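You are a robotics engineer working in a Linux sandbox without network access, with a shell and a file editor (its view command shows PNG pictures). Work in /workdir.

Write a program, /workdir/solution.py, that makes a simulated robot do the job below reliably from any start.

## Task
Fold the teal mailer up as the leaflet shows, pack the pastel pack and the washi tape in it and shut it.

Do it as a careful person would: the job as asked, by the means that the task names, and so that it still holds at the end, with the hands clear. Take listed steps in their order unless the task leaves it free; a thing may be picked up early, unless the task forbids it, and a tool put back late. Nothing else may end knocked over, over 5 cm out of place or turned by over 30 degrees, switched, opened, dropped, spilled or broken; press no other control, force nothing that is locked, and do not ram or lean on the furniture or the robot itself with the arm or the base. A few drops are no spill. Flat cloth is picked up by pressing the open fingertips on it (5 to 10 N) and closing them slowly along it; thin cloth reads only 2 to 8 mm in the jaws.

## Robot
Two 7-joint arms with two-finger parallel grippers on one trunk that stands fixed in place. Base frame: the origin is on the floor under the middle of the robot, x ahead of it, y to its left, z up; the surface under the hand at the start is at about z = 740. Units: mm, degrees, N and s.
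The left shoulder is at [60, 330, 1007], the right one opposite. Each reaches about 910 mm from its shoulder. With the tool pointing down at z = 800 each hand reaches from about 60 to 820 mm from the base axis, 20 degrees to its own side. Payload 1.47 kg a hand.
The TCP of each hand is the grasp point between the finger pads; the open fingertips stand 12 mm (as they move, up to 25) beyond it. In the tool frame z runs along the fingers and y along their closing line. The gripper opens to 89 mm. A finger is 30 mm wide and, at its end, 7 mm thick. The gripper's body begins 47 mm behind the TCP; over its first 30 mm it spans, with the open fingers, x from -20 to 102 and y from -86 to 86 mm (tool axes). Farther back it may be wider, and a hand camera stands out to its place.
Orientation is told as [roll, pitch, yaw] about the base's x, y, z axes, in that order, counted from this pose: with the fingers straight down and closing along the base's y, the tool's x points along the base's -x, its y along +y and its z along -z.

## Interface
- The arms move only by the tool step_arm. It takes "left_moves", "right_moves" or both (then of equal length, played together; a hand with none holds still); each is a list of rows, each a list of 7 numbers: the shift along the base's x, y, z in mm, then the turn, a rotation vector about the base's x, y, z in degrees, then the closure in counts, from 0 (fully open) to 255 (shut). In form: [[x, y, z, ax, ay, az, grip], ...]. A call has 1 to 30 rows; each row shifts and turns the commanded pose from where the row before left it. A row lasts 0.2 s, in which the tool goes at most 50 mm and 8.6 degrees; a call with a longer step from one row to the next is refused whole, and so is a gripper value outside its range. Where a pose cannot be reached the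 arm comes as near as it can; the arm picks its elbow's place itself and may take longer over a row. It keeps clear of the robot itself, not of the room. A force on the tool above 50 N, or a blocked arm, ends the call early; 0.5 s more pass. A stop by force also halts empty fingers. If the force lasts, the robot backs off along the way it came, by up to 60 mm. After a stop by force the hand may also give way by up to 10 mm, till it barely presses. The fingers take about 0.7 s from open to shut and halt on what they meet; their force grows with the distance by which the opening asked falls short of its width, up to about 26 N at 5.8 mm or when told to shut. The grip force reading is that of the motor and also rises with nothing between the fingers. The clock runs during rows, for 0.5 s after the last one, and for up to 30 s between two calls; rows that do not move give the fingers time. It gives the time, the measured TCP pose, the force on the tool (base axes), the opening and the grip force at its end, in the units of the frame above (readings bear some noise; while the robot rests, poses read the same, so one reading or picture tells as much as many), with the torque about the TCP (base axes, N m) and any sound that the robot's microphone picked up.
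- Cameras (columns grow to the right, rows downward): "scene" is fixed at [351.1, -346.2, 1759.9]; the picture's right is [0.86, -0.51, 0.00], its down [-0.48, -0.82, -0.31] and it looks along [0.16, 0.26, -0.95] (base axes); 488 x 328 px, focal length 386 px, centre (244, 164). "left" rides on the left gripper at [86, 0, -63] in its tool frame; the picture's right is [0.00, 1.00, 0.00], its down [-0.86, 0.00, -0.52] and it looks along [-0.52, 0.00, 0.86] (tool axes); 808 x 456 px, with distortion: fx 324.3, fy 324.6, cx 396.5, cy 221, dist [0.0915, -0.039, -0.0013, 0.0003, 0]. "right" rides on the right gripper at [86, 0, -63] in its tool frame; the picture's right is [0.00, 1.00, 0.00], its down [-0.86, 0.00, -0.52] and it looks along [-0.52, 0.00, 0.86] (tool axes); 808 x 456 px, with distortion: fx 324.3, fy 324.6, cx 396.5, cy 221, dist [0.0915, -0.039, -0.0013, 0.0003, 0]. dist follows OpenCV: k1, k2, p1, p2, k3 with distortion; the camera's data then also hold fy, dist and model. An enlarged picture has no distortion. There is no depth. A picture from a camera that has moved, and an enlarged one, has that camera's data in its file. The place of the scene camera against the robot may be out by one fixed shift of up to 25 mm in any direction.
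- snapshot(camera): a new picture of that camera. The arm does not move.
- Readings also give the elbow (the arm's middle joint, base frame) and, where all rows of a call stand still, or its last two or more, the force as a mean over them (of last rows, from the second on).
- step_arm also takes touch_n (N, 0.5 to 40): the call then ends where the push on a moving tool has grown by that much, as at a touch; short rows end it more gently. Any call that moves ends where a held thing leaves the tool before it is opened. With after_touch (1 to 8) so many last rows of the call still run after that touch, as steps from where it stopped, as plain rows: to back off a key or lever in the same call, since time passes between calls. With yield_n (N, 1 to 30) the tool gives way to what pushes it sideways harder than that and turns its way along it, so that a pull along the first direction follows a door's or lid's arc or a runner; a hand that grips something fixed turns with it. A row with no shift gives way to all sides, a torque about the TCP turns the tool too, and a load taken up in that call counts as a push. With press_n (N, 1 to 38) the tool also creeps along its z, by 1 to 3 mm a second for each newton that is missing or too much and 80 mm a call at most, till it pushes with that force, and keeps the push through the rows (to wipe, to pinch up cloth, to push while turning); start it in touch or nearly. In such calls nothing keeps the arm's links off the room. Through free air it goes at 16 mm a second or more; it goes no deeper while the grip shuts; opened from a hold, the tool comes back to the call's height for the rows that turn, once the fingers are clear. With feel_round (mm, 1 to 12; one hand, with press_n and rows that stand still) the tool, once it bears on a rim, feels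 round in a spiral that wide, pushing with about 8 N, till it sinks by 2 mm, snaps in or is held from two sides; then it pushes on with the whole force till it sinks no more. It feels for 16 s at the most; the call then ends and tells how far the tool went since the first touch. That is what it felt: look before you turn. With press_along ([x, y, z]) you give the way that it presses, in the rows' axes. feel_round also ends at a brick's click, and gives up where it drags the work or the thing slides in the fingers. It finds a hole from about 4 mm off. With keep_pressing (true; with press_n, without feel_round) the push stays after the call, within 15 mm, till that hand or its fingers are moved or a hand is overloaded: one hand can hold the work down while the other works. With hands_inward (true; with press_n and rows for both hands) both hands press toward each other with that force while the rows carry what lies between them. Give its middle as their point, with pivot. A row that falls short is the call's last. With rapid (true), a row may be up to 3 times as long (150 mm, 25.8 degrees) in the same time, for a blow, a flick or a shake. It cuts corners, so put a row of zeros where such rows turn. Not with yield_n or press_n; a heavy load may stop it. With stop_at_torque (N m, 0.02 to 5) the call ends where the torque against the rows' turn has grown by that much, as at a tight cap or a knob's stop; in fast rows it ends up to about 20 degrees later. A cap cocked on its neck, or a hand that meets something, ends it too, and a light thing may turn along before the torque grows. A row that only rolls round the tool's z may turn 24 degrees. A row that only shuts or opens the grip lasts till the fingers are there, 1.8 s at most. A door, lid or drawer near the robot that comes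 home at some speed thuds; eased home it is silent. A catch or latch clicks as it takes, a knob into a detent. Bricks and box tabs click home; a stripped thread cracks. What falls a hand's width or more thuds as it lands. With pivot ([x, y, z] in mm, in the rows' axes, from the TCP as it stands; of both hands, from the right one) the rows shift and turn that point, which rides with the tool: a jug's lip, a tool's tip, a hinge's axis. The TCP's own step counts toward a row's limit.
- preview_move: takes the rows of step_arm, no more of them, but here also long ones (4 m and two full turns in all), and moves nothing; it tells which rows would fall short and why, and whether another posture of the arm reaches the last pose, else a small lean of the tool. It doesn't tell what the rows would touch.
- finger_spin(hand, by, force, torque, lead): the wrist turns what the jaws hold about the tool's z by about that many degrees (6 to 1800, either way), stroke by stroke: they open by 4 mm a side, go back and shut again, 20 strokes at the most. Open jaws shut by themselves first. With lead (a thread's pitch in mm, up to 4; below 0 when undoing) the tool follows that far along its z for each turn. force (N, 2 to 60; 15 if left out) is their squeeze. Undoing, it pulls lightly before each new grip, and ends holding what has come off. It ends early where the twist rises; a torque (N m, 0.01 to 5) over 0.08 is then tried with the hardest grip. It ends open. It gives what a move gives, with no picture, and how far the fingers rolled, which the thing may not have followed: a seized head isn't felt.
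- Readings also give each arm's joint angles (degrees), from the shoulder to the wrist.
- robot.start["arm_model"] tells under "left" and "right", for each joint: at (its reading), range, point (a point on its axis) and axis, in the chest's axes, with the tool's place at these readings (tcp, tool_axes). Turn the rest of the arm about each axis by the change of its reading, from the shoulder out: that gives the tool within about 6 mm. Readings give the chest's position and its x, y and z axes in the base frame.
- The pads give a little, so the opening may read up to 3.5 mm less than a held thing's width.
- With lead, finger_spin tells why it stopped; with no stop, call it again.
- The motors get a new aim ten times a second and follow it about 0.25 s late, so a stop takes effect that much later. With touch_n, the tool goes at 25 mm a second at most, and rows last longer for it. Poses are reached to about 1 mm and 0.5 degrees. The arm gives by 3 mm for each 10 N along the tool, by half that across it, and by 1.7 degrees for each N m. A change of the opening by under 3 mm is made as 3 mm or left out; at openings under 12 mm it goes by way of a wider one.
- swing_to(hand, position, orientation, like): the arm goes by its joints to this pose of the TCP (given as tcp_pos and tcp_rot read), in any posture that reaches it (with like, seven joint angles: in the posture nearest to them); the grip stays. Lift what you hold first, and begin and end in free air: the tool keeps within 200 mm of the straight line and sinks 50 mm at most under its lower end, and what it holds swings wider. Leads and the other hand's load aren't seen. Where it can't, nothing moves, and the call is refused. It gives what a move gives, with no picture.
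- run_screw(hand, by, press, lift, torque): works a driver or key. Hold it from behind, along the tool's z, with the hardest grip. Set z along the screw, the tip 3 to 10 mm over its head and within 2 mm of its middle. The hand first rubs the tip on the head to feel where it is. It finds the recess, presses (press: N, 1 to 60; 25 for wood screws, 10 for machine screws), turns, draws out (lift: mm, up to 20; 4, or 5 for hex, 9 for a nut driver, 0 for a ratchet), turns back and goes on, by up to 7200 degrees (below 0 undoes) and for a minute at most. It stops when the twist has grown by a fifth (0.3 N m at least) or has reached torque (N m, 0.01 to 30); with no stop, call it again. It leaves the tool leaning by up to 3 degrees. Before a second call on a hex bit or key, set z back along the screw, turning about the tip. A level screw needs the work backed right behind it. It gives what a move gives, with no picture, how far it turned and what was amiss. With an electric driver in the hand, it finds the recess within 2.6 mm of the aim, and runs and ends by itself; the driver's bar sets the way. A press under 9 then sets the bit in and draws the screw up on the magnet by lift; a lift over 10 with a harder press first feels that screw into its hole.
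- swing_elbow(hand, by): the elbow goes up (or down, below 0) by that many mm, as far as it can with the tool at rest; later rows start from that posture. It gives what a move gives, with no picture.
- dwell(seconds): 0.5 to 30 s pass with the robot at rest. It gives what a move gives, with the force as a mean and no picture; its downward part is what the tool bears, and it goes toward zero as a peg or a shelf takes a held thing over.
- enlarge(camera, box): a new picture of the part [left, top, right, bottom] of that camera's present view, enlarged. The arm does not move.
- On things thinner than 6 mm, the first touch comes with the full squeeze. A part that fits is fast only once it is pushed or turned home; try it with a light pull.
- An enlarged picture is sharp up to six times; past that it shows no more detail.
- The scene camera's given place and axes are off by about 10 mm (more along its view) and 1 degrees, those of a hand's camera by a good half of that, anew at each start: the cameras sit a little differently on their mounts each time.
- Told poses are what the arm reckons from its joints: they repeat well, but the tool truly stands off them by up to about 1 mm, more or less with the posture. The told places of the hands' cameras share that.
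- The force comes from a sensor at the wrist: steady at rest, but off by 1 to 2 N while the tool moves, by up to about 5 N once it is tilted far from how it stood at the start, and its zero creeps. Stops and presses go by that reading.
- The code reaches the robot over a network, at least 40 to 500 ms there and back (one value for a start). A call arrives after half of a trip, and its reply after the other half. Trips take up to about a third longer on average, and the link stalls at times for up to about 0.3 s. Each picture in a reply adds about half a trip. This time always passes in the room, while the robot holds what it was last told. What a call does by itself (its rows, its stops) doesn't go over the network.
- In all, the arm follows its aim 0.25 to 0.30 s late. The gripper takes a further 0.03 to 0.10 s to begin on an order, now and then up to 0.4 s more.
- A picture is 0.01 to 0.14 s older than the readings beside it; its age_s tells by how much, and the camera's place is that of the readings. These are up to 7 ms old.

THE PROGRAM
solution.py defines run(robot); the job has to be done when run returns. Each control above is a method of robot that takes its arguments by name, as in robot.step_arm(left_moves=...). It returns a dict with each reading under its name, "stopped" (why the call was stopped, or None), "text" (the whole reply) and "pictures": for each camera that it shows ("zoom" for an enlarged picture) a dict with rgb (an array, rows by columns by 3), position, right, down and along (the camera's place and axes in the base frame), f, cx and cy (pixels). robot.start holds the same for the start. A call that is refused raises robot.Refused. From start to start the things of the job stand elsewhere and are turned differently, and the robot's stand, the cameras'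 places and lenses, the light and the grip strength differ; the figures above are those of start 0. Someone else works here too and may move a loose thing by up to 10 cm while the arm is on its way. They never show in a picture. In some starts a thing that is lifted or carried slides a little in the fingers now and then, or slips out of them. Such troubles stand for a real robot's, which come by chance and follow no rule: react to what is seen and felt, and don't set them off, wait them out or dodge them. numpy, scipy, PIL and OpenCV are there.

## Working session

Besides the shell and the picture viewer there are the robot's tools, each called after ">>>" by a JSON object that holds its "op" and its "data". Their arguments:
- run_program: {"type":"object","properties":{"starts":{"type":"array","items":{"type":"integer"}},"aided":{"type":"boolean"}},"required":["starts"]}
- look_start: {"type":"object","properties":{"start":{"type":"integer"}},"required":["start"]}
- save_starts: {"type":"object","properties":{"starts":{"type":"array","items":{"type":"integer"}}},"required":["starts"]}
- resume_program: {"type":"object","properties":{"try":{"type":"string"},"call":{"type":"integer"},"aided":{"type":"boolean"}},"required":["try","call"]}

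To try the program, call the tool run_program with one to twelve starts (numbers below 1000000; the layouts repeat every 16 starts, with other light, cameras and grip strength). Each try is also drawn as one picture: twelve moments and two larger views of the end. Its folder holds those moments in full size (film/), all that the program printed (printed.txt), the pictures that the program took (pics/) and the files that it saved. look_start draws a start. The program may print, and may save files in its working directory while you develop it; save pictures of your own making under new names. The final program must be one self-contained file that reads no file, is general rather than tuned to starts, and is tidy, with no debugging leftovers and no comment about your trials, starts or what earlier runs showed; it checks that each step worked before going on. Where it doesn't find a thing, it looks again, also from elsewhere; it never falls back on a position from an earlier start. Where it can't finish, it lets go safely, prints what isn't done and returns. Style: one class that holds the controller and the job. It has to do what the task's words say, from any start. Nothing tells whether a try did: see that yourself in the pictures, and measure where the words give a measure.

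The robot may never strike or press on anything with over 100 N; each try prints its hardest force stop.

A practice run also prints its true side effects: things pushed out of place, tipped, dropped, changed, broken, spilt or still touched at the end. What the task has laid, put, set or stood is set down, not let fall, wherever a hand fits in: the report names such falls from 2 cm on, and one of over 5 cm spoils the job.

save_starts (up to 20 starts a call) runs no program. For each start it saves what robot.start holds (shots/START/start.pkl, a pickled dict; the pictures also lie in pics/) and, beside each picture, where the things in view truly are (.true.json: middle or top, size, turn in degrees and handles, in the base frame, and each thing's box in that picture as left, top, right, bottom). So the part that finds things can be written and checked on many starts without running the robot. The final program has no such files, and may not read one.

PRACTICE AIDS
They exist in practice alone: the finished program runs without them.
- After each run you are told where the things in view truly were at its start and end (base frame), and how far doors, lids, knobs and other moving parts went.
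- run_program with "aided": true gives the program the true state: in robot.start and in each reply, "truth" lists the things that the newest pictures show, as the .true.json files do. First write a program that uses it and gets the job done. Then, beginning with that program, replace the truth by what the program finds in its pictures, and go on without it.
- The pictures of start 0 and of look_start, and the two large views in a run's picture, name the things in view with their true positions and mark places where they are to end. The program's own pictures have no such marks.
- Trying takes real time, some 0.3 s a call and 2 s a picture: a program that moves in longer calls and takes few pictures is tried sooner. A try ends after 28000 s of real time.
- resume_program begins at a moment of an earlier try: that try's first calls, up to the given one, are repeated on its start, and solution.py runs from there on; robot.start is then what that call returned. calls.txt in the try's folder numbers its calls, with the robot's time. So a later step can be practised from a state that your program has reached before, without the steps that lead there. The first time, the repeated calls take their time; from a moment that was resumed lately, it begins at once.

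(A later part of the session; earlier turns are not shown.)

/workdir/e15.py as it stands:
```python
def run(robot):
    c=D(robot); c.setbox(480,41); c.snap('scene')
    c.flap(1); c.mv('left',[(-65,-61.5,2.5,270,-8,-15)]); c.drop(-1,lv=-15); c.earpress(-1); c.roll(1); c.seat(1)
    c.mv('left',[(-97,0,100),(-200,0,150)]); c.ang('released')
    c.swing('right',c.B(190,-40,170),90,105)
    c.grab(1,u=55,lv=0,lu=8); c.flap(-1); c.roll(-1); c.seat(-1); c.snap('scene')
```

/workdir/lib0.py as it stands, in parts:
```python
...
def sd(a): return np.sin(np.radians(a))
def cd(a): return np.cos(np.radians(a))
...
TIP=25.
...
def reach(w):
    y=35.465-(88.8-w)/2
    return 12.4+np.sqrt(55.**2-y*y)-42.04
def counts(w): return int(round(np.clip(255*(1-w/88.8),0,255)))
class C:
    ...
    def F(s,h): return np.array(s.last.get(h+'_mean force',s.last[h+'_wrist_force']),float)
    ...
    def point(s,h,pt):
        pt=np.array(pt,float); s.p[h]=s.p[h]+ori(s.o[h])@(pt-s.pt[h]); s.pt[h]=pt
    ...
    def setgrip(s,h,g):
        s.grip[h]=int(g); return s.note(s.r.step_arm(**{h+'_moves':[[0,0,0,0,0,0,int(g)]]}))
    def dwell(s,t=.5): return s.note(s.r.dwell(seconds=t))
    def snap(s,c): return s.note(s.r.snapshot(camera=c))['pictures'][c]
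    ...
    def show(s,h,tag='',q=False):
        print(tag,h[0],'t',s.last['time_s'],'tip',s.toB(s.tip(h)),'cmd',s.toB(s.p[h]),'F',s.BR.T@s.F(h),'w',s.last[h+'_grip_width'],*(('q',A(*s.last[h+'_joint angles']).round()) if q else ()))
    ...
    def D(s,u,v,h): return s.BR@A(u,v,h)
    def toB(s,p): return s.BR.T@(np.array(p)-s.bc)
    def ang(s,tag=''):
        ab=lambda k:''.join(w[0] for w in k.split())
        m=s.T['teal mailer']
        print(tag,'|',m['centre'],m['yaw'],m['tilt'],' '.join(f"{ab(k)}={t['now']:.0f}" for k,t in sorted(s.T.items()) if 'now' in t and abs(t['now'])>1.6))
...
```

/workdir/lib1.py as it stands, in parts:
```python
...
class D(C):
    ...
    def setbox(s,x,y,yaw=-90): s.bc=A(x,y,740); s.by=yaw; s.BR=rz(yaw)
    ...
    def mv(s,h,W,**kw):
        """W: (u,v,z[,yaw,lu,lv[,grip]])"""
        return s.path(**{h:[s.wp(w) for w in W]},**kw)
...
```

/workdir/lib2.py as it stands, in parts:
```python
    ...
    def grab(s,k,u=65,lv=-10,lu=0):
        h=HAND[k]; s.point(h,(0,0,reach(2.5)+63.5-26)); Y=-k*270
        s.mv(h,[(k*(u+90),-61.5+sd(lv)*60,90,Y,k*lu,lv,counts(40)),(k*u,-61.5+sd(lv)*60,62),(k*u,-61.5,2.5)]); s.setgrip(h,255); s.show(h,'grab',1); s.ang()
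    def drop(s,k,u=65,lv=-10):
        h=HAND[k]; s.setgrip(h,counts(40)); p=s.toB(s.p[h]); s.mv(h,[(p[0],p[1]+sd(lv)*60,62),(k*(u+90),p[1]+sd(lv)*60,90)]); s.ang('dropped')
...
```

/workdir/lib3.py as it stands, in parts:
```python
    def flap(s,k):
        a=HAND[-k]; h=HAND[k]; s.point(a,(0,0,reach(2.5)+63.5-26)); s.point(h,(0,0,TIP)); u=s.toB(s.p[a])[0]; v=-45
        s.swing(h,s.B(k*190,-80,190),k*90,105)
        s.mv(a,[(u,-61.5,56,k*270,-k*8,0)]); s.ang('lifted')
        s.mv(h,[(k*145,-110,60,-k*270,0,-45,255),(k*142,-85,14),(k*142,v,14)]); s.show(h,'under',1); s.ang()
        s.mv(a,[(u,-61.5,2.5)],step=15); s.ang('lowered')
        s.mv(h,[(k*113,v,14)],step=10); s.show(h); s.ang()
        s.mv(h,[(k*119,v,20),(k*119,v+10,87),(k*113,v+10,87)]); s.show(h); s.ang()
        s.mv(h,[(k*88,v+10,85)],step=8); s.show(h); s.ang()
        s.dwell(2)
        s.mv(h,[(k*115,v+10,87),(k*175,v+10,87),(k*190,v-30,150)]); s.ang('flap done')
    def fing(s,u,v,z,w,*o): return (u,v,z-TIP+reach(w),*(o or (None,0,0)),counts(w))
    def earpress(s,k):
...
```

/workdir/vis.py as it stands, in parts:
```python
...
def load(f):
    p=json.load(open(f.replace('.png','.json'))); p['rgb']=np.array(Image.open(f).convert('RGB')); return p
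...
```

```bash
cd /workdir; python3 - <<'EOF'
s=open('lib3.py').read()
b=s.index("    def fing(")
s='''    def flap(s,k):
        a=HAND[-k]; h=HAND[k]; s.point(a,(0,0,reach(2.5)+63.5-26)); s.point(h,(0,0,TIP)); u=s.toB(s.p[a])[0]; v=-50
        s.mv(a,[(u,-61.5,66,k*270,-k*8,0)]); s.ang('lifted')
        s.mv(h,[(k*235,-110,90,-k*180,k*45,0,255),(k*205,-100,14),(k*205,v,14)]); s.show(h,'under',1); s.ang()
        s.mv(a,[(u,-61.5,2.5)],step=20); s.ang('lowered')
        def at(b,o): return (k*(98+135*cd(b)-o+4),v+b/2,135*sd(b)-o-4)
        s.mv(h,[at(28,24),at(36,21),at(45,18),(k*156,-20,86),(k*130,-10,88),(k*104,0,86)]); s.show(h); s.ang()
        s.mv(h,[(k*78,0,85)],step=8); s.show(h); s.ang()
        s.dwell(2)
        s.mv(h,[(k*102,0,92),(k*160,0,100),(k*190,0,150)]); s.ang('flap done')
'''+s[b:]
open('lib3.py','w').write(s)
EOF
cat lib0.py lib1.py lib2.py lib3.py e15.py > solution.py; python3 - <<'EOF'
import json,glob
for i in range(16):
    T={}
    for f in glob.glob(f'shots/{i}/pics/*.true.json'):
        d=json.load(open(f))
        for t in (d if isinstance(d,list) else d.get('things',[])): T[t['name']]=t
    print(i,*[(n.split()[-1],[round(x) for x in T[n]['centre'][:2]],round(T[n]['yaw'])) for n in('teal mailer','pastel pack','washi tape') if n in T])
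EOF
cat tab.py | head -40
```

```text
0 ('mailer', [539, 27], -146) ('pack', [450, 292], 127) ('tape', [521, -371], -74)
1 ('mailer', [590, 5], -155) ('pack', [549, 251], -122) ('tape', [471, -342], -107)
2 ('mailer', [463, 90], -70) ('pack', [485, 320], -125) ('tape', [494, -316], -71)
3 ('mailer', [610, 40], 162) ('pack', [549, 288], -2) ('tape', [521, -327], -58)
4 ('mailer', [570, 53], -106) ('pack', [655, 358], 105) ('tape', [606, -286], -56)
5 ('mailer', [448, 31], -101) ('pack', [506, 360], -175) ('tape', [466, -290], -58)
6 ('mailer', [578, 28], -54) ('pack', [531, 381], 167) ('tape', [543, -285], -82)
7 ('mailer', [596, 191], -161) ('pack', [484, 427], -148) ('tape', [479, -213], -104)
8 ('mailer', [581, -122], 50) ('pack', [481, 243], 53) ('tape', [487, -418], -66)
9 ('mailer', [586, -42], 48) ('pack', [504, 323], -48) ('tape', [511, -305], -73)
10 ('mailer', [541, 97], -48) ('pack', [514, 382], -24) ('tape', [545, -253], -111)
11 ('mailer', [552, 21], -25) ('pack', [525, 309], 105) ('tape', [569, -293], -125)
12 ('mailer', [499, -70], -113) ('pack', [458, 292], 122) ('tape', [463, -376], -82)
13 ('mailer', [629, 188], 157) ('pack', [502, 441], 43) ('tape', [518, -233], -112)
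14 ('mailer', [522, -58], -70) ('pack', [588, 185], -158) ('tape', [518, -456], -70)
15 ('mailer', [588, 35], 157) ('pack', [541, 246], -2) ('tape', [465, -354], -114)
import json,glob,numpy as np,pickle
for i in range(16):
    T={}
    for f in glob.glob(f'shots/{i}/pics/*.true.json'):
        for t in json.load(open(f))['things']: T[t['name']]=t
    m=T['teal mailer']
    d=pickle.load(open(f'shots/{i}/start.pkl','rb'))
    print(i,m['centre'],m['size'],m['yaw'],m['foot_top_z'],'| in',T.get('teal mailer inside',{}).get('size'),'| P',[T.get('pastel pack',{}).get(k) for k in('centre','size','yaw')],'| W',[T.get('washi tape',{}).get(k) for k in('centre','size')], d['chest position'])
    print('    ',[k for k in T if not k.startswith('teal mailer') and k not in('pastel pack','washi tape')])
    if i in (1,4,10):
        c=np.array(m['centre']);a=np.radians(m['yaw']);R=np.array([[np.cos(a),np.sin(a),0],[-np.sin(a),np.cos(a),0],[0,0,1]])
        for k,t in sorted(T.items()):
            if 'pivot' in t:
                print('      ',k,np.round(R@(t['centre']-c)),'piv',np.round(R@(t['pivot']-c)),'ax',np.round(R@t['axis'],1),[np.round(R@(h-c)) for h in t.get('handles',[])],t['shut_open'],t['now'])
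            elif 'top' in t: print('      ',k,np.round(R@(t['top']-c)),t)
```

>>> {"op": "resume_program", "data": {"try": "runs/037_start6", "call": 60, "aided": true}}

```text
start 6: the program ran to its end; ended at 254 s after 51 calls; force stops 0; side effects: swap box front is still touched; picture: runs/039_start6/film.png
truly, at the start (base frame, mm): teal mailer middle [578.0, 28.0, 741.0], turned -54.0 degrees; pastel pack middle [531.0, 381.0, 749.0], turned 167.0 degrees; teal mailer inside top [582.0, 30.0, 743.0], turned -54.0 degrees; washi tape middle [543.0, -285.0, 749.0], turned -82.0 degrees; teal mailer right front ear middle [577.0, -125.0, 741.0], turned to -0.0 degrees (shut 90.0, open 0.0); teal mailer right inner wall middle [697.0, -132.0, 741.0], turned to 0.0 degrees (shut 90.0, open 0.0); teal mailer right wall top middle [676.0, -105.0, 741.0], turned to 0.0 degrees (shut 90.0, open 0.0); teal mailer left inner wall middle [460.0, 189.0, 741.0], turned to 0.0 degrees (shut 90.0, open 0.0); teal mailer right outer wall middle [656.0, -77.0, 741.0], turned to 0.0 degrees (shut 90.0, open 0.0); teal mailer left wall top middle [481.0, 161.0, 741.0], turned to 0.0 degrees (shut 90.0, open 0.0); teal mailer left outer wall middle [501.0, 133.0, 741.0], turned to 0.0 degrees (shut 90.0, open 0.0); teal mailer left back ear middle [580.0, 181.0, 741.0], turned to 0.0 degrees (shut 90.0, open 0.0); teal mailer front wall middle [504.0, -27.0, 741.0], turned to 0.0 degrees (shut 90.0, open 0.0); teal mailer left front ear middle [432.0, 72.0, 741.0], turned to -0.0 degrees (shut 90.0, open 0.0); teal mailer left lid wing middle [662.0, 227.0, 741.0], turned to 0.0 degrees (shut 90.0, open 0.0); teal mailer right back ear middle [725.0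, -16.0, 741.0], turned to 0.0 degrees (shut 90.0, open 0.0)
truly, at the end (base frame, mm): teal mailer middle [479.0, 44.0, 742.0], turned -90.0 degrees; pastel pack middle [531.0, 381.0, 749.0], turned 167.0 degrees; teal mailer inside top [483.0, 44.0, 743.0], turned -90.0 degrees; teal mailer right front ear middle [446.0, -51.0, 772.0], turned to 89.5 degrees (shut 90.0, open 0.0); teal mailer right wall top middle [480.0, -51.0, 805.0], turned to 88.7 degrees (shut 90.0, open 0.0); teal mailer left lid wing middle [542.0, 155.0, 865.0], turned to 0.1 degrees (shut 90.0, open 0.0); teal mailer left wall top middle [479.0, 139.0, 804.0], turned to 93.4 degrees (shut 90.0, open 0.0); teal mailer front wall middle [418.0, 44.0, 773.0], turned to 89.8 degrees (shut 90.0, open 0.0); teal mailer right inner wall middle [480.0, -47.0, 774.0], turned to 90.6 degrees (shut 90.0, open 0.0); teal mailer right outer wall middle [480.0, -54.0, 773.0], turned to 89.6 degrees (shut 90.0, open 0.0); teal mailer left inner wall middle [479.0, 136.0, 773.0], turned to 86.0 degrees (shut 90.0, open 0.0); teal mailer left outer wall middle [479.0, 143.0, 773.0], turned to 89.6 degrees (shut 90.0, open 0.0); teal mailer right back ear middle [514.0, -51.0, 772.0], turned to 89.5 degrees (shut 90.0, open 0.0); teal mailer left front ear middle [445.0, 139.0, 772.0], turned to 89.5 degrees (shut 90.0, open 0.0); teal mailer left back ear middle [513.0, 140.0, 772.0], turned to 89.5 degrees (shut 90.0, open 0.0); teal mailer lid middle [543.0, 45.0, 864.0], turned to -0.6 degrees (shut 90.0, open 0.0)
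truly, parts that move: teal mailer right front ear turns from 90 (shut) to 0 (open) degrees: -0 at the start, -0 to 93 on the way, 89.5 at the end; teal mailer right inner wall turns from 90 (shut) to 0 (open) degrees: 0 at the start, 0 to 104.2 on the way, 90.6 at the end; teal mailer right wall top turns from 90 (shut) to 0 (open) degrees: 0 at the start, 0 to 99.1 on the way, 88.7 at the end; teal mailer left inner wall turns from 90 (shut) to 0 (open) degrees: 0 at the start, 0 to 105 on the way, 86 at the end; teal mailer right outer wall turns from 90 (shut) to 0 (open) degrees: 0 at the start, 0 to 90.5 on the way, 89.6 at the end; teal mailer left wall top turns from 90 (shut) to 0 (open) degrees: 0 at the start, 0 to 99.5 on the way, 93.4 at the end; teal mailer left outer wall turns from 90 (shut) to 0 (open) degrees: 0 at the start, -0.6 to 90.4 on the way, 89.6 at the end; teal mailer left back ear turns from 90 (shut) to 0 (open) degrees: 0 at the start, 0 to 90.2 on the way, 89.5 at the end
=71
 r t 200.6 tip [94.1 -4.5 14.8] cmd [94. -5. 12.] F [-0.3 -0.6  5. ] w 9.7
 t201 | d [-1.  2.  1.] dy 1.0 tilt 0 rwt=77
 t203 | d [-1.  2.  2.] dy 1.0 tilt 0 riw=100 rwt=79
  ! heard: click, click 205.4
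 r t 205.4 tip [93.1 -4.3 64.8] cmd [94. -5. 55.] F [ 4.8 -5.2 18.9] w 0.0
 t205 | d [-1.  2.  1.] dy 1.0 tilt 0 riw=91 rwt=88
seated t206 | d [-1.  2.  2.] dy 1.0 tilt 0 
released t208 | d [-2.  3.  1.] dy 0.0 tilt 0 l=-1
swung r t 213.8 tip [190.2 -40.  144.4] cmd [190.2 -40.  144.4] F [0.3 0.1 0.2] w 0.0 q [ 44.  -5. -18. 133.  -2.  52. 117.]
grab r t 217.4 tip [ 54.7 -61.8   3.2] cmd [ 55.  -61.5   2.5] F [ 0.3 -0.1  0.1] w 2.9 q [ 49.  13. -10. 132.  17.  31. 115.]
 t217 | d [-3. -1.  2.] dy 0.0 tilt 0 lbe=83 lfe=87
lifted t219 | d [-2. -1. 64.] dy 0.0 tilt 0 
under l t 222.9 tip [-204.6  -51.2   13.1] cmd [-205.  -50.   14.] F [ 1.7 -3.3  1.3] w 0.0 q [  5.  16. -16. 140.  64.  57. -63.]
 t223 | d [ 0.  5. 66.] dy -2.0 tilt 0 
lowered t224 | d [-2.  1.  2.] dy 0.0 tilt 0 liw=7 low=14 lwt=7
 l t 226.5 tip [-103.8    0.4   86.1] cmd [-104.    0.   86.] F [-0.  -0.5  1. ] w 0.0
 t226 | d [-2.  0.  2.] dy 0.0 tilt 0 lbe=89 lfe=89 liw=4 low=88 lwt=5
 l t 228.1 tip [-79.6   0.9  86.2] cmd [-78.   0.  85.] F [-3.1 -0.1  2.8] w 0.0
 t228 | d [0. 1. 2.] dy 0.0 tilt 0 liw=12 low=90 lwt=32
flap done t232 | d [-3.  0.  2.] dy 0.0 tilt 0 liw=1 low=48 lwt=16
 l t 241.1 tip [-74.   -5.1  37.7] cmd [-74.   -5.   36.2] F [ 0.3 -0.1  3.2] w 60.5 q [  28.   15.   -1.  129.    1.   37. -153.]
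 t241 | d [-3.  0.  2.] dy 0.0 tilt 0 liw=15 low=90 lwt=100
 l t 242.6 tip [-88.8  -5.3  14.6] cmd [-88.8  -5.3  14.6] F [ 1.2 -0.2  2.3] w 40.3
 t243 | d [-3.  0.  2.] dy 0.0 tilt 0 liw=54
 l t 244.2 tip [-91.4  -4.9  15.3] cmd [-91.8  -5.   14.7] F [0.  0.2 1.7] w 33.8
 t244 | d [-3.  0.  2.] dy 0.0 tilt 0 liw=64 lwt=96
 l t 245.1 tip [-93.5  -4.5  16.1] cmd [-93.8  -5.   15.4] F [-0.8 -0.5  3.3] w 28.1
 t245 | d [-2.  0.  2.] dy 0.0 tilt 0 liw=84 lwt=82
 l t 246.7 tip [-94.2  -4.4  16.2] cmd [-94.9  -5.   14. ] F [-1.1  0.   4.9] w 19.4
 t247 | d [-2.  0.  2.] dy 0.0 tilt 0 liw=99 lwt=72
 l t 248.0 tip [-96.2  -3.9  15.6] cmd [-94.  -5.  12.] F [-4.7 -0.9  8.9] w 9.7
 t248 | d [-2.  0.  2.] dy 0.0 tilt 0 liw=105 lwt=75
 t251 | d [-3.  0.  2.] dy 0.0 tilt 0 liw=100 lwt=79
  ! heard: click, click 252.7
 l t 252.7 tip [-92.5  -4.4  64.4] cmd [-94.  -5.  55.] F [-0.4 -6.2 17.3] w 0.0
 t253 | d [-3.  0.  2.] dy 0.0 tilt 0 liw=86 lwt=94
seated t254 | d [-3. -1.  2.] dy 0.0 tilt 0
```

```bash
cd /workdir; head -8 runs/039_start6/printed.txt | cut -c1-150; tail -2 runs/039_start6/calls.txt; cat > lib4.py <<'EOF'
    def corner(s,k):
        h=HAND[k]; s.point(h,(0,0,TIP))
        s.mv(h,[(k*190,20,220,-k*270,k*45,0,counts(50)),(k*150,61.5,211),(k*70,61.5,131)]); s.setgrip(h,255); s.show(h,'corner',1); s.ang()
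    def uncorner(s,k):
        h=HAND[k]; s.setgrip(h,counts(50)); s.mv(h,[(k*150,61.5,211)]); s.ang('uncorner')
    def tuck(s,k):
        h=HAND[k]; s.point(h,(0,0,TIP)); u=k*20
        def at(t,r=44): return (u,61.5-r*sd(t)+6.5*np.clip(3*cd(t),-1,1),183.5+r*cd(t)+1.25*sd(t))
        s.mv(h,[(k*150,0,275,-k*270,0,0,255),(u,90,275),(u,85,227)]+[at(t) for t in np.linspace(0,90,8)]); s.show(h,90,1); s.ang()
        s.mv(h,[at(t) for t in np.linspace(100,148,5)]); s.show(h,148); s.ang(); s.dwell(3)
        s.mv(h,[at(t) for t in np.linspace(140,70,6)]+[(k*180,0,240)]); s.ang('tuck done')
    def wing(s,k,top=150):
        h=HAND[k]; s.point(h,(0,0,TIP)); z=118
        def at(a,r=40): return (k*(87.5+r*cd(a)+5*sd(a)),61.5-6*cd(a)-r*sd(a)+16*np.clip(2*cd(a),-1,1),z)
        s.mv(h,[(k*190,95,170,-k*180,k*60,0,255),(k*170,95,z),(k*128,95,z)]+[at(a) for a in np.linspace(0,90,8)]); s.show(h,90,1); s.ang()
        s.mv(h,[at(a) for a in np.linspace(100,top,6)]); s.show(h,top); s.ang(); s.dwell(3)
        s.mv(h,[at(a) for a in np.linspace(top,70,7)]+[(k*190,at(70)[1],150)]); s.ang('wing done')
    def shut(s):
        a,b='right','left'; s.point(a,(0,0,TIP)); w=50; s.point(b,(0,0,reach(w)))
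        def at(l,d=80): return (0,61.5-d*cd(l)+15+1.25*sd(l),64+d*sd(l)+1.25*cd(l))
        s.mv(b,[(-150,0,230,200,0,0,counts(w)),(0,100,230,180,0,0),(0,95,144)]); s.show(b,'',1)
        s.mv(a,[(100,-100,150,-270,0,-20,255),(0,-95,70,-270,0,-40),(0,-85,22),(0,-67.5,22)]); s.show(a,'',1); s.ang()
        s.mv(b,[at(l) for l in np.linspace(90,55,6)]); s.show(b,55); s.ang()
        s.mv(a,[(0,-105,30),(0,-105,84)]); s.ang()
        s.mv(b,[at(l) for l in np.linspace(55,33,5)]); s.show(b,33); s.ang()
        s.mv(a,[(0,-56,84)],step=10); s.show(a); s.ang(); s.snap('scene')
        s.mv(b,[at(l) for l in np.linspace(33,20,4)]); s.show(b,20); s.ang()
        s.mv(a,[(0,-100,90),(100,-100,150)]); s.ang()
        for l in (12,6,0,-3):
            s.mv(b,[at(l)]); s.show(b,l); s.ang()
            if np.linalg.norm(s.F(b))>20: break
        s.dwell(3); s.mv(b,[at(5),at(15),(0,0,160)],step=8); s.ang('open?'); s.dwell(5); s.ang()
EOF
cat > e16.py <<'EOF'
def run(robot):
    c=D(robot); c.setbox(480,43); c.snap('scene'); c.point('right',(0,0,reach(2.5)+63.5-26))
    c.drop(1,u=55,lv=0); c.corner(1); c.tuck(-1); c.snap('scene'); c.wing(-1); c.mv('left',[(-190,-70,150,270,-8,0)]); c.grab(-1,u=55,lv=0,lu=8); c.uncorner(1); c.wing(1); c.snap('scene')
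    c.drop(-1,u=55,lv=0); c.shut(); c.snap('scene')
EOF
cat lib0.py lib1.py lib2.py lib3.py lib4.py e16.py > solution.py
```

```text
lifted t160 | d [-2. -7. 34.] dy 0.0 tilt 31 bw=58 fw=59 lbe=86 lfe=88 rbe=86 rfe=88
under r t 162.5 tip [205.4 -50.6  14.5] cmd [205. -50.  14.] F [-0.3 -2.6  0.8] w 0.0 q [ 128.  -24. -125.  145.   54.   32.  -49.]
 t162 | d [-4. -4. 35.] dy 2.0 tilt 30 row=2
lowered t164 | d [-1.  2.  3.] dy 0.0 tilt 1 fw=89 riw=7 row=14 rwt=7
 r t 166.0 tip [104.3   0.6  86. ] cmd [104.  -0.  86.] F [ 0.8 -0.3  0.1] w 0.0
 t166 | d [-2.  2.  3.] dy 1.0 tilt 1 riw=4 row=86 rwt=5
 r t 167.6 tip [81.   1.3 85.2] cmd [78. -0. 85.] F [ 4.5 -0.3  0.7] w 0.0
 t168 | d [-3.  2.  2.] dy 1.0 tilt 0 rbe=94 rfe=93 riw=11 row=90 rwt=27
110 253.9 s step_arm
111 254.1 s snapshot
```

```bash
cd /workdir && ls && cat lib0.py lib1.py
```

```text
e1.py
e10.py
e11.py
e12.py
e13.py
e14.py
e15.py
e16.py
e2.py
e3.py
e4.py
e5.py
e6.py
e7.py
e8.py
e9.py
lib0.py
lib1.py
lib2.py
lib3.py
lib4.py
mont.py
pics
runs
shots
solution.py
start0
tab.py
topv.py
vis.py
import numpy as np, pickle, cv2, time
from scipy.spatial.transform import Rotation as Rot
R0=np.diag([-1.,1.,-1.])
def rpy(r,p,y): return Rot.from_euler('xyz',[r,p,y],degrees=True).as_matrix()@R0
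def rx(a): return Rot.from_euler('x',a,degrees=True).as_matrix()
def ry(a): return Rot.from_euler('y',a,degrees=True).as_matrix()
def rz(a): return Rot.from_euler('z',a,degrees=True).as_matrix()
def A(*a): return np.array(a,float)
def sd(a): return np.sin(np.radians(a))
def cd(a): return np.cos(np.radians(a))
np.set_printoptions(precision=1,suppress=True,linewidth=200)
TIP=25.
def ori(o): return Rot.from_rotvec([o[1],o[2],0],degrees=True).as_matrix()@rz(o[0])@R0
def unori(R,h):
    z=R[:,2]; ax=np.cross([0,0,-1],z); n=np.linalg.norm(ax); t=ax/max(n,1e-9)*np.degrees(np.arctan2(n,-z[2]))
    Y=Rot.from_rotvec(-t,degrees=True).as_matrix()@R@R0; y=np.degrees(np.arctan2(Y[1,0],Y[0,0]))
    y=(y+35)%360-35 if h=='left' else 35-(35-y)%360
    return A(y,t[0],t[1])
def O(yaw,lean=0,to=0):
    """hand's body leans by `lean` degrees toward azimuth `to`"""
    return A(yaw,-sd(to)*lean,cd(to)*lean)
def reach(w):
    y=35.465-(88.8-w)/2
    return 12.4+np.sqrt(55.**2-y*y)-42.04
def counts(w): return int(round(np.clip(255*(1-w/88.8),0,255)))
class C:
    """state of a hand: tip position (closed finger tips) and orientation (yaw,tx,ty)"""
    def __init__(s,robot):
        s.r=robot; s.last=robot.start; s.T={}; s.note(robot.start)
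        if 'left_tcp_pos' not in robot.start: s.note(robot.dwell(seconds=0.5))
        s.grip={h:int(np.clip(255*(1-s.last[h+'_grip_width']/88.8),0,255)) for h in('left','right')}
        for h in s.grip:
            if s.grip[h]<5: s.grip[h]=0
            if s.grip[h]>235: s.grip[h]=255
        s.p={}; s.o={}; s.pt={h:A(0,0,TIP) for h in s.grip}
        for h in s.grip: s.sync(h)
    def note(s,r):
        for t in r.get('truth',[]) or []: s.T[t['name'].replace('teal mailer ','')]=t
        if 'left_tcp_pos' in r: s.last=r
        for l in r.get('text','').split('\n'):
            if l.startswith('heard'): print('  !',l,r.get('time_s'))
        return r
    def pose(s,h): return np.array(s.last[h+'_tcp_pos'],float),rpy(*s.last[h+'_tcp_rot'])
    def tip(s,h):
        p,R=s.pose(h); return p+R@s.pt[h]
    def F(s,h): return np.array(s.last.get(h+'_mean force',s.last[h+'_wrist_force']),float)
    def sync(s,h): s.p[h]=s.tip(h); s.o[h]=unori(s.pose(h)[1],h)
    def path(s,left=None,right=None,step=40,turn=8,quiet=False,**kw):
        """left/right: lists of (tip,o,grip) of equal length; None keeps"""
        W={h:w for h,w in(('left',left),('right',right)) if w}
        n=len(next(iter(W.values()))); rows={h:[] for h in W}
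        cur={h:(s.p[h],s.o[h]) for h in W}
        for i in range(n):
            k=1; tg={}
            for h,w in W.items():
                e=tuple(w[i])+(None,None)
                p=cur[h][0] if e[0] is None else np.array(e[0],float); o=cur[h][1] if e[1] is None else np.array(e[1],float)
                do=o-cur[h][1]
                k=max(k,int(np.ceil(np.linalg.norm(p-cur[h][0])/step-1e-6)),int(np.ceil(np.linalg.norm(do)/turn-1e-6)))
                tg[h]=(p,o)
                if e[2] is not None: s.grip[h]=int(e[2])
            for h in W:
                (p0,o0),(p1,o1)=cur[h],tg[h]; Ra=ori(o0); pa=p0-Ra@s.pt[h]
                for j in range(1,k+1):
                    Rb=ori(o0+(o1-o0)*j/k); pb=p0+(p1-p0)*j/k-Rb@s.pt[h]
                    rows[h].append([*map(float,pb-pa),*map(float,Rot.from_matrix(Rb@Ra.T).as_rotvec(degrees=True)),s.grip[h]]); pa,Ra=pb,Rb
                cur[h]=tg[h]
        N=len(next(iter(rows.values())))
        for i in range(0,N,30):
            r=s.note(s.r.step_arm(**{h+'_moves':rows[h][i:i+30] for h in W},**kw))
            odd=[l for l in r['text'].split('\n') if not l.startswith(('left_','right_','chest','time_s','heard')) and 'joints allow' not in l]
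            odd=[l[:60] if 'as much as was asked' in l else l for l in odd]
            if odd and not quiet: print('  #',odd)
            if 'out of reach' in r['text']:
                for h in W: s.show(h,'FAIL',1)
                raise RuntimeError('reach')
            if r['stopped']:
                for h in W: s.sync(h)
                return r
        for h in W:
            s.p[h],s.o[h]=cur[h]
            if 'press_n' in kw or 'yield_n' in kw: s.sync(h)
            e=np.linalg.norm(s.tip(h)-s.p[h]); ea=np.degrees(Rot.from_matrix(s.pose(h)[1]@ori(s.o[h]).T).magnitude())
            if (e>5 or ea>3) and not quiet: print('  off',h,round(e,1),round(ea,1))
        return r
    def point(s,h,pt):
        pt=np.array(pt,float); s.p[h]=s.p[h]+ori(s.o[h])@(pt-s.pt[h]); s.pt[h]=pt
    def go(s,h,p=None,o=None,g=None,**kw): return s.path(**{h:[(p,o,g)]},**kw)
    def rel(s,h,d,g=None,**kw): return s.go(h,s.p[h]+np.array(d,float),None,g,**kw)
    def setgrip(s,h,g):
        s.grip[h]=int(g); return s.note(s.r.step_arm(**{h+'_moves':[[0,0,0,0,0,0,int(g)]]}))
    def dwell(s,t=.5): return s.note(s.r.dwell(seconds=t))
    def snap(s,c): return s.note(s.r.snapshot(camera=c))['pictures'][c]
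    def zoom(s,c,box): return s.note(s.r.enlarge(camera=c,box=[int(b) for b in box]))['pictures']['zoom']
    def show(s,h,tag='',q=False):
        print(tag,h[0],'t',s.last['time_s'],'tip',s.toB(s.tip(h)),'cmd',s.toB(s.p[h]),'F',s.BR.T@s.F(h),'w',s.last[h+'_grip_width'],*(('q',A(*s.last[h+'_joint angles']).round()) if q else ()))
    def box(s):
        m=s.T['teal mailer']; s.bc=A(m['centre'][0],m['centre'][1],740); s.by=m['yaw']; s.BR=rz(s.by)
    def B(s,u,v,h): return s.bc+s.BR@A(u,v,h)
    def D(s,u,v,h): return s.BR@A(u,v,h)
    def toB(s,p): return s.BR.T@(np.array(p)-s.bc)
    def ang(s,tag=''):
        ab=lambda k:''.join(w[0] for w in k.split())
        m=s.T['teal mailer']
        print(tag,'|',m['centre'],m['yaw'],m['tilt'],' '.join(f"{ab(k)}={t['now']:.0f}" for k,t in sorted(s.T.items()) if 'now' in t and abs(t['now'])>1.6))
    def hold(s,h,p,o,n=15):
        s.point(h,(0,0,TIP)); s.go(h,np.array(p)+A(0,0,12),o,255)
        s.rel(h,(0,0,-25),touch_n=3,step=4,quiet=True)
        s.path(**{h:[(None,)]*5},press_n=n,keep_pressing=True)
    def catch(s,h,out,n=4.):
        """hand stands outside the edge, over the table; feel the table, then press the edge"""
        s.rel(h,(0,0,-25),touch_n=2,step=3,quiet=True); s.show(h,'table'); s.rel(h,A(0,0,-.6)-out*2); s.show(h)
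        for k in range(14):
            s.rel(h,-out); s.show(h)
            if s.F(h)@out>n: return True
        return False

    def home(s):
        for h,k in(('left',1),('right',-1)):
            r=s.note(s.r.swing_to(hand=h,position=[440,k*220,1030],orientation=[0,0,k*90],like=[50,-15,-30,120,-8,75,-65]))
            s.sync(h)
    def drag(s,h,xy,yaw,hy,at=(0,0),n=10):
        """press with open fingers at box point `at` (hand yaw hy at the end), bring box to xy,yaw"""
        s.box(); dy=(yaw-s.by+180)%360-180
        s.point(h,(0,0,reach(88.8)))
        s.go(h,s.B(*at,25),O(hy-dy),0)
        s.rel(h,(0,0,-30),touch_n=3,step=4,quiet=True)
        s.path(**{h:[(None,)]*2},press_n=n)
        p=A(*xy,0)+rz(yaw)@A(*at,0); p[2]=s.p[h][2]
        s.go(h,p,O(hy),step=12,turn=4,press_n=n); s.show(h,'dragged',1)
        s.rel(h,(0,0,30)); s.box(); s.ang()
def wrap(a,p=360): return (a+p/2)%p-p/2
SG={'left':-1,'right':1}; HAND={-1:'left',1:'right'}
class D(C):
    A0={}
    def setbox(s,x,y,yaw=-90): s.bc=A(x,y,740); s.by=yaw; s.BR=rz(yaw)
    def ang(s,tag=''):
        ab=lambda k:''.join(w[0] for w in k.split())
        m=s.T['teal mailer']
        print(tag,'t%.0f'%s.last['time_s'],'| d',s.toB(m['centre']).round(),'dy',wrap(m['yaw']-s.by),'tilt',m['tilt'],' '.join(f"{ab(k)}={t['now']:.0f}" for k,t in sorted(s.T.items()) if 'now' in t and abs(t['now']-s.A0.get(k,0))>1.6))
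        s.A0.update({k:t['now'] for k,t in s.T.items() if 'now' in t and abs(t['now']-s.A0.get(k,0))>1.6})
    def feel(s,hs,depth=25,n=3):
        for h in hs:
            r=s.rel(h,(0,0,-depth),touch_n=n,step=4,quiet=True)
    def Ob(s,yaw,lu=0,lv=0):
        """hand yaw relative to the squared box, body leaning by lu toward +u and lv toward +v"""
        w=s.D(lu,lv,0); return A(yaw+wrap(s.by+90),-w[1],w[0])
    def press(s,h,u,v,yaw,lu=0,lv=0,d=7,z=2.5):
        o=s.Ob(yaw,lu,lv); R=ori(o); p=s.B(u,v,z+15*abs(R[2,0])+5*abs(R[2,1]))
        s.point(h,(0,0,TIP)); r=p-A(60,-SG[h]*330,0); r[2]=0; r*=.4/np.linalg.norm(r)
        s.go(h,p+A(0,0,25),o,255)
        s.path(**{h:[(p+A(0,0,3),),(p-(r+A(0,0,1))*d,)]},step=8,quiet=True)
    def mv(s,h,W,**kw):
        """W: (u,v,z[,yaw,lu,lv[,grip]])"""
        return s.path(**{h:[s.wp(w) for w in W]},**kw)
    def wp(s,w): return (s.B(*w[:3]),s.Ob(*w[3:6]) if len(w)>3 and w[3] is not None else None,w[6] if len(w)>6 else None)
    def mv2(s,L,R,**kw): return s.path(left=[s.wp(w) for w in L],right=[s.wp(w) for w in R],**kw)
    def edge(s):
        h='right'; s.point(h,(0,0,TIP))
        s.path(right=[(A(245,-60,850),O(-90),255),(A(245,-60,755),)])
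        r=s.rel(h,(0,0,-25),touch_n=3,step=5,quiet=True); print('down',r['stopped'])
        r=s.rel(h,(145,0,0),touch_n=4,step=5,quiet=True)
        if not r['stopped']: r=s.rel(h,(100,0,0),touch_n=4,step=5,quiet=True)
        x=s.tip(h)[0]+11; print('edge',x,r['stopped'])
        s.path(right=[(s.p[h]+A(-10,0,0),),(s.p[h]+A(-10,0,100),)]); return x
    def cage(s,xy,yaw):
        d=wrap(yaw-s.by); best=None
        for su in(1,-1):
            for sv in(1,-1):
                c=A(su*160.5,sv*79.5,0); w=s.BR@c; a0=wrap(np.degrees(np.arctan2(w[1],w[0]))-90)
                if abs(a0)>64: continue
                a1=np.clip(a0+d,-64,64); k=(round(abs(a1-a0)),-max(abs(a0),abs(a1)))
                if best is None or k>best[0]: best=(k,c,a1-a0)
        _,c,d=best; cs={'left':c,'right':-c}; hy={}
        for h in cs:
            mid=-SG[h]*80; hy[h]=mid+wrap(s.by+90+d/2-mid,180)-d/2; s.point(h,(0,0,TIP))
        print('cage',c,d,hy)
        out={h:np.sign(cs[h])*12 for h in cs}
        s.path(**{h:[(s.B(*(cs[h]+out[h])[:2],100),O(hy[h]),255),(s.B(*(cs[h]+out[h])[:2],10),)] for h in cs})
        s.feel(cs); z={h:s.p[h][2]-740-.5 for h in cs}; print('z',z)
        s.path(**{h:[(s.B(*cs[h][:2],z[h]),)] for h in cs},step=5)
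        W={h:[] for h in cs}; n=int(max(abs(d)/4,np.linalg.norm(A(*xy)-s.bc[:2])/15))+2
        for t in np.linspace(0,1,n+1)[1:]:
            m=s.bc+(A(*xy,740)-s.bc)*t
            for h in cs: W[h].append((m+rz(s.by+d*t)@cs[h]+A(0,0,z[h]),O(hy[h]+d*t)))
        s.path(**W); s.setbox(*xy,s.by+d); s.ang('moved')
        s.path(**{h:[(s.p[h]+s.D(*out[h]/4)+A(0,0,3),),(s.p[h]+s.D(*out[h]/4)+A(0,0,30),)] for h in cs}); s.ang('free')
    def square(s,x):
        hs=('left','right')
        s.mv2(*[[(k*172,92,30,0,0,0),(k*172,92,8)] for k in(-1,1)])
        s.feel(hs); z={h:s.p[h][2]-740-.5 for h in hs}; print('z',z)
        dv=x-s.bc[0]
        s.mv2(*[[(k*160.5,88,z[HAND[k]]),(k*160.5,78.5+dv,z[HAND[k]])] for k in(-1,1)],step=6)
        s.setbox(x,s.bc[1]); s.ang('square')
        s.mv2(*[[(k*164,82,4),(k*164,82,60)] for k in(-1,1)]); s.ang()
```

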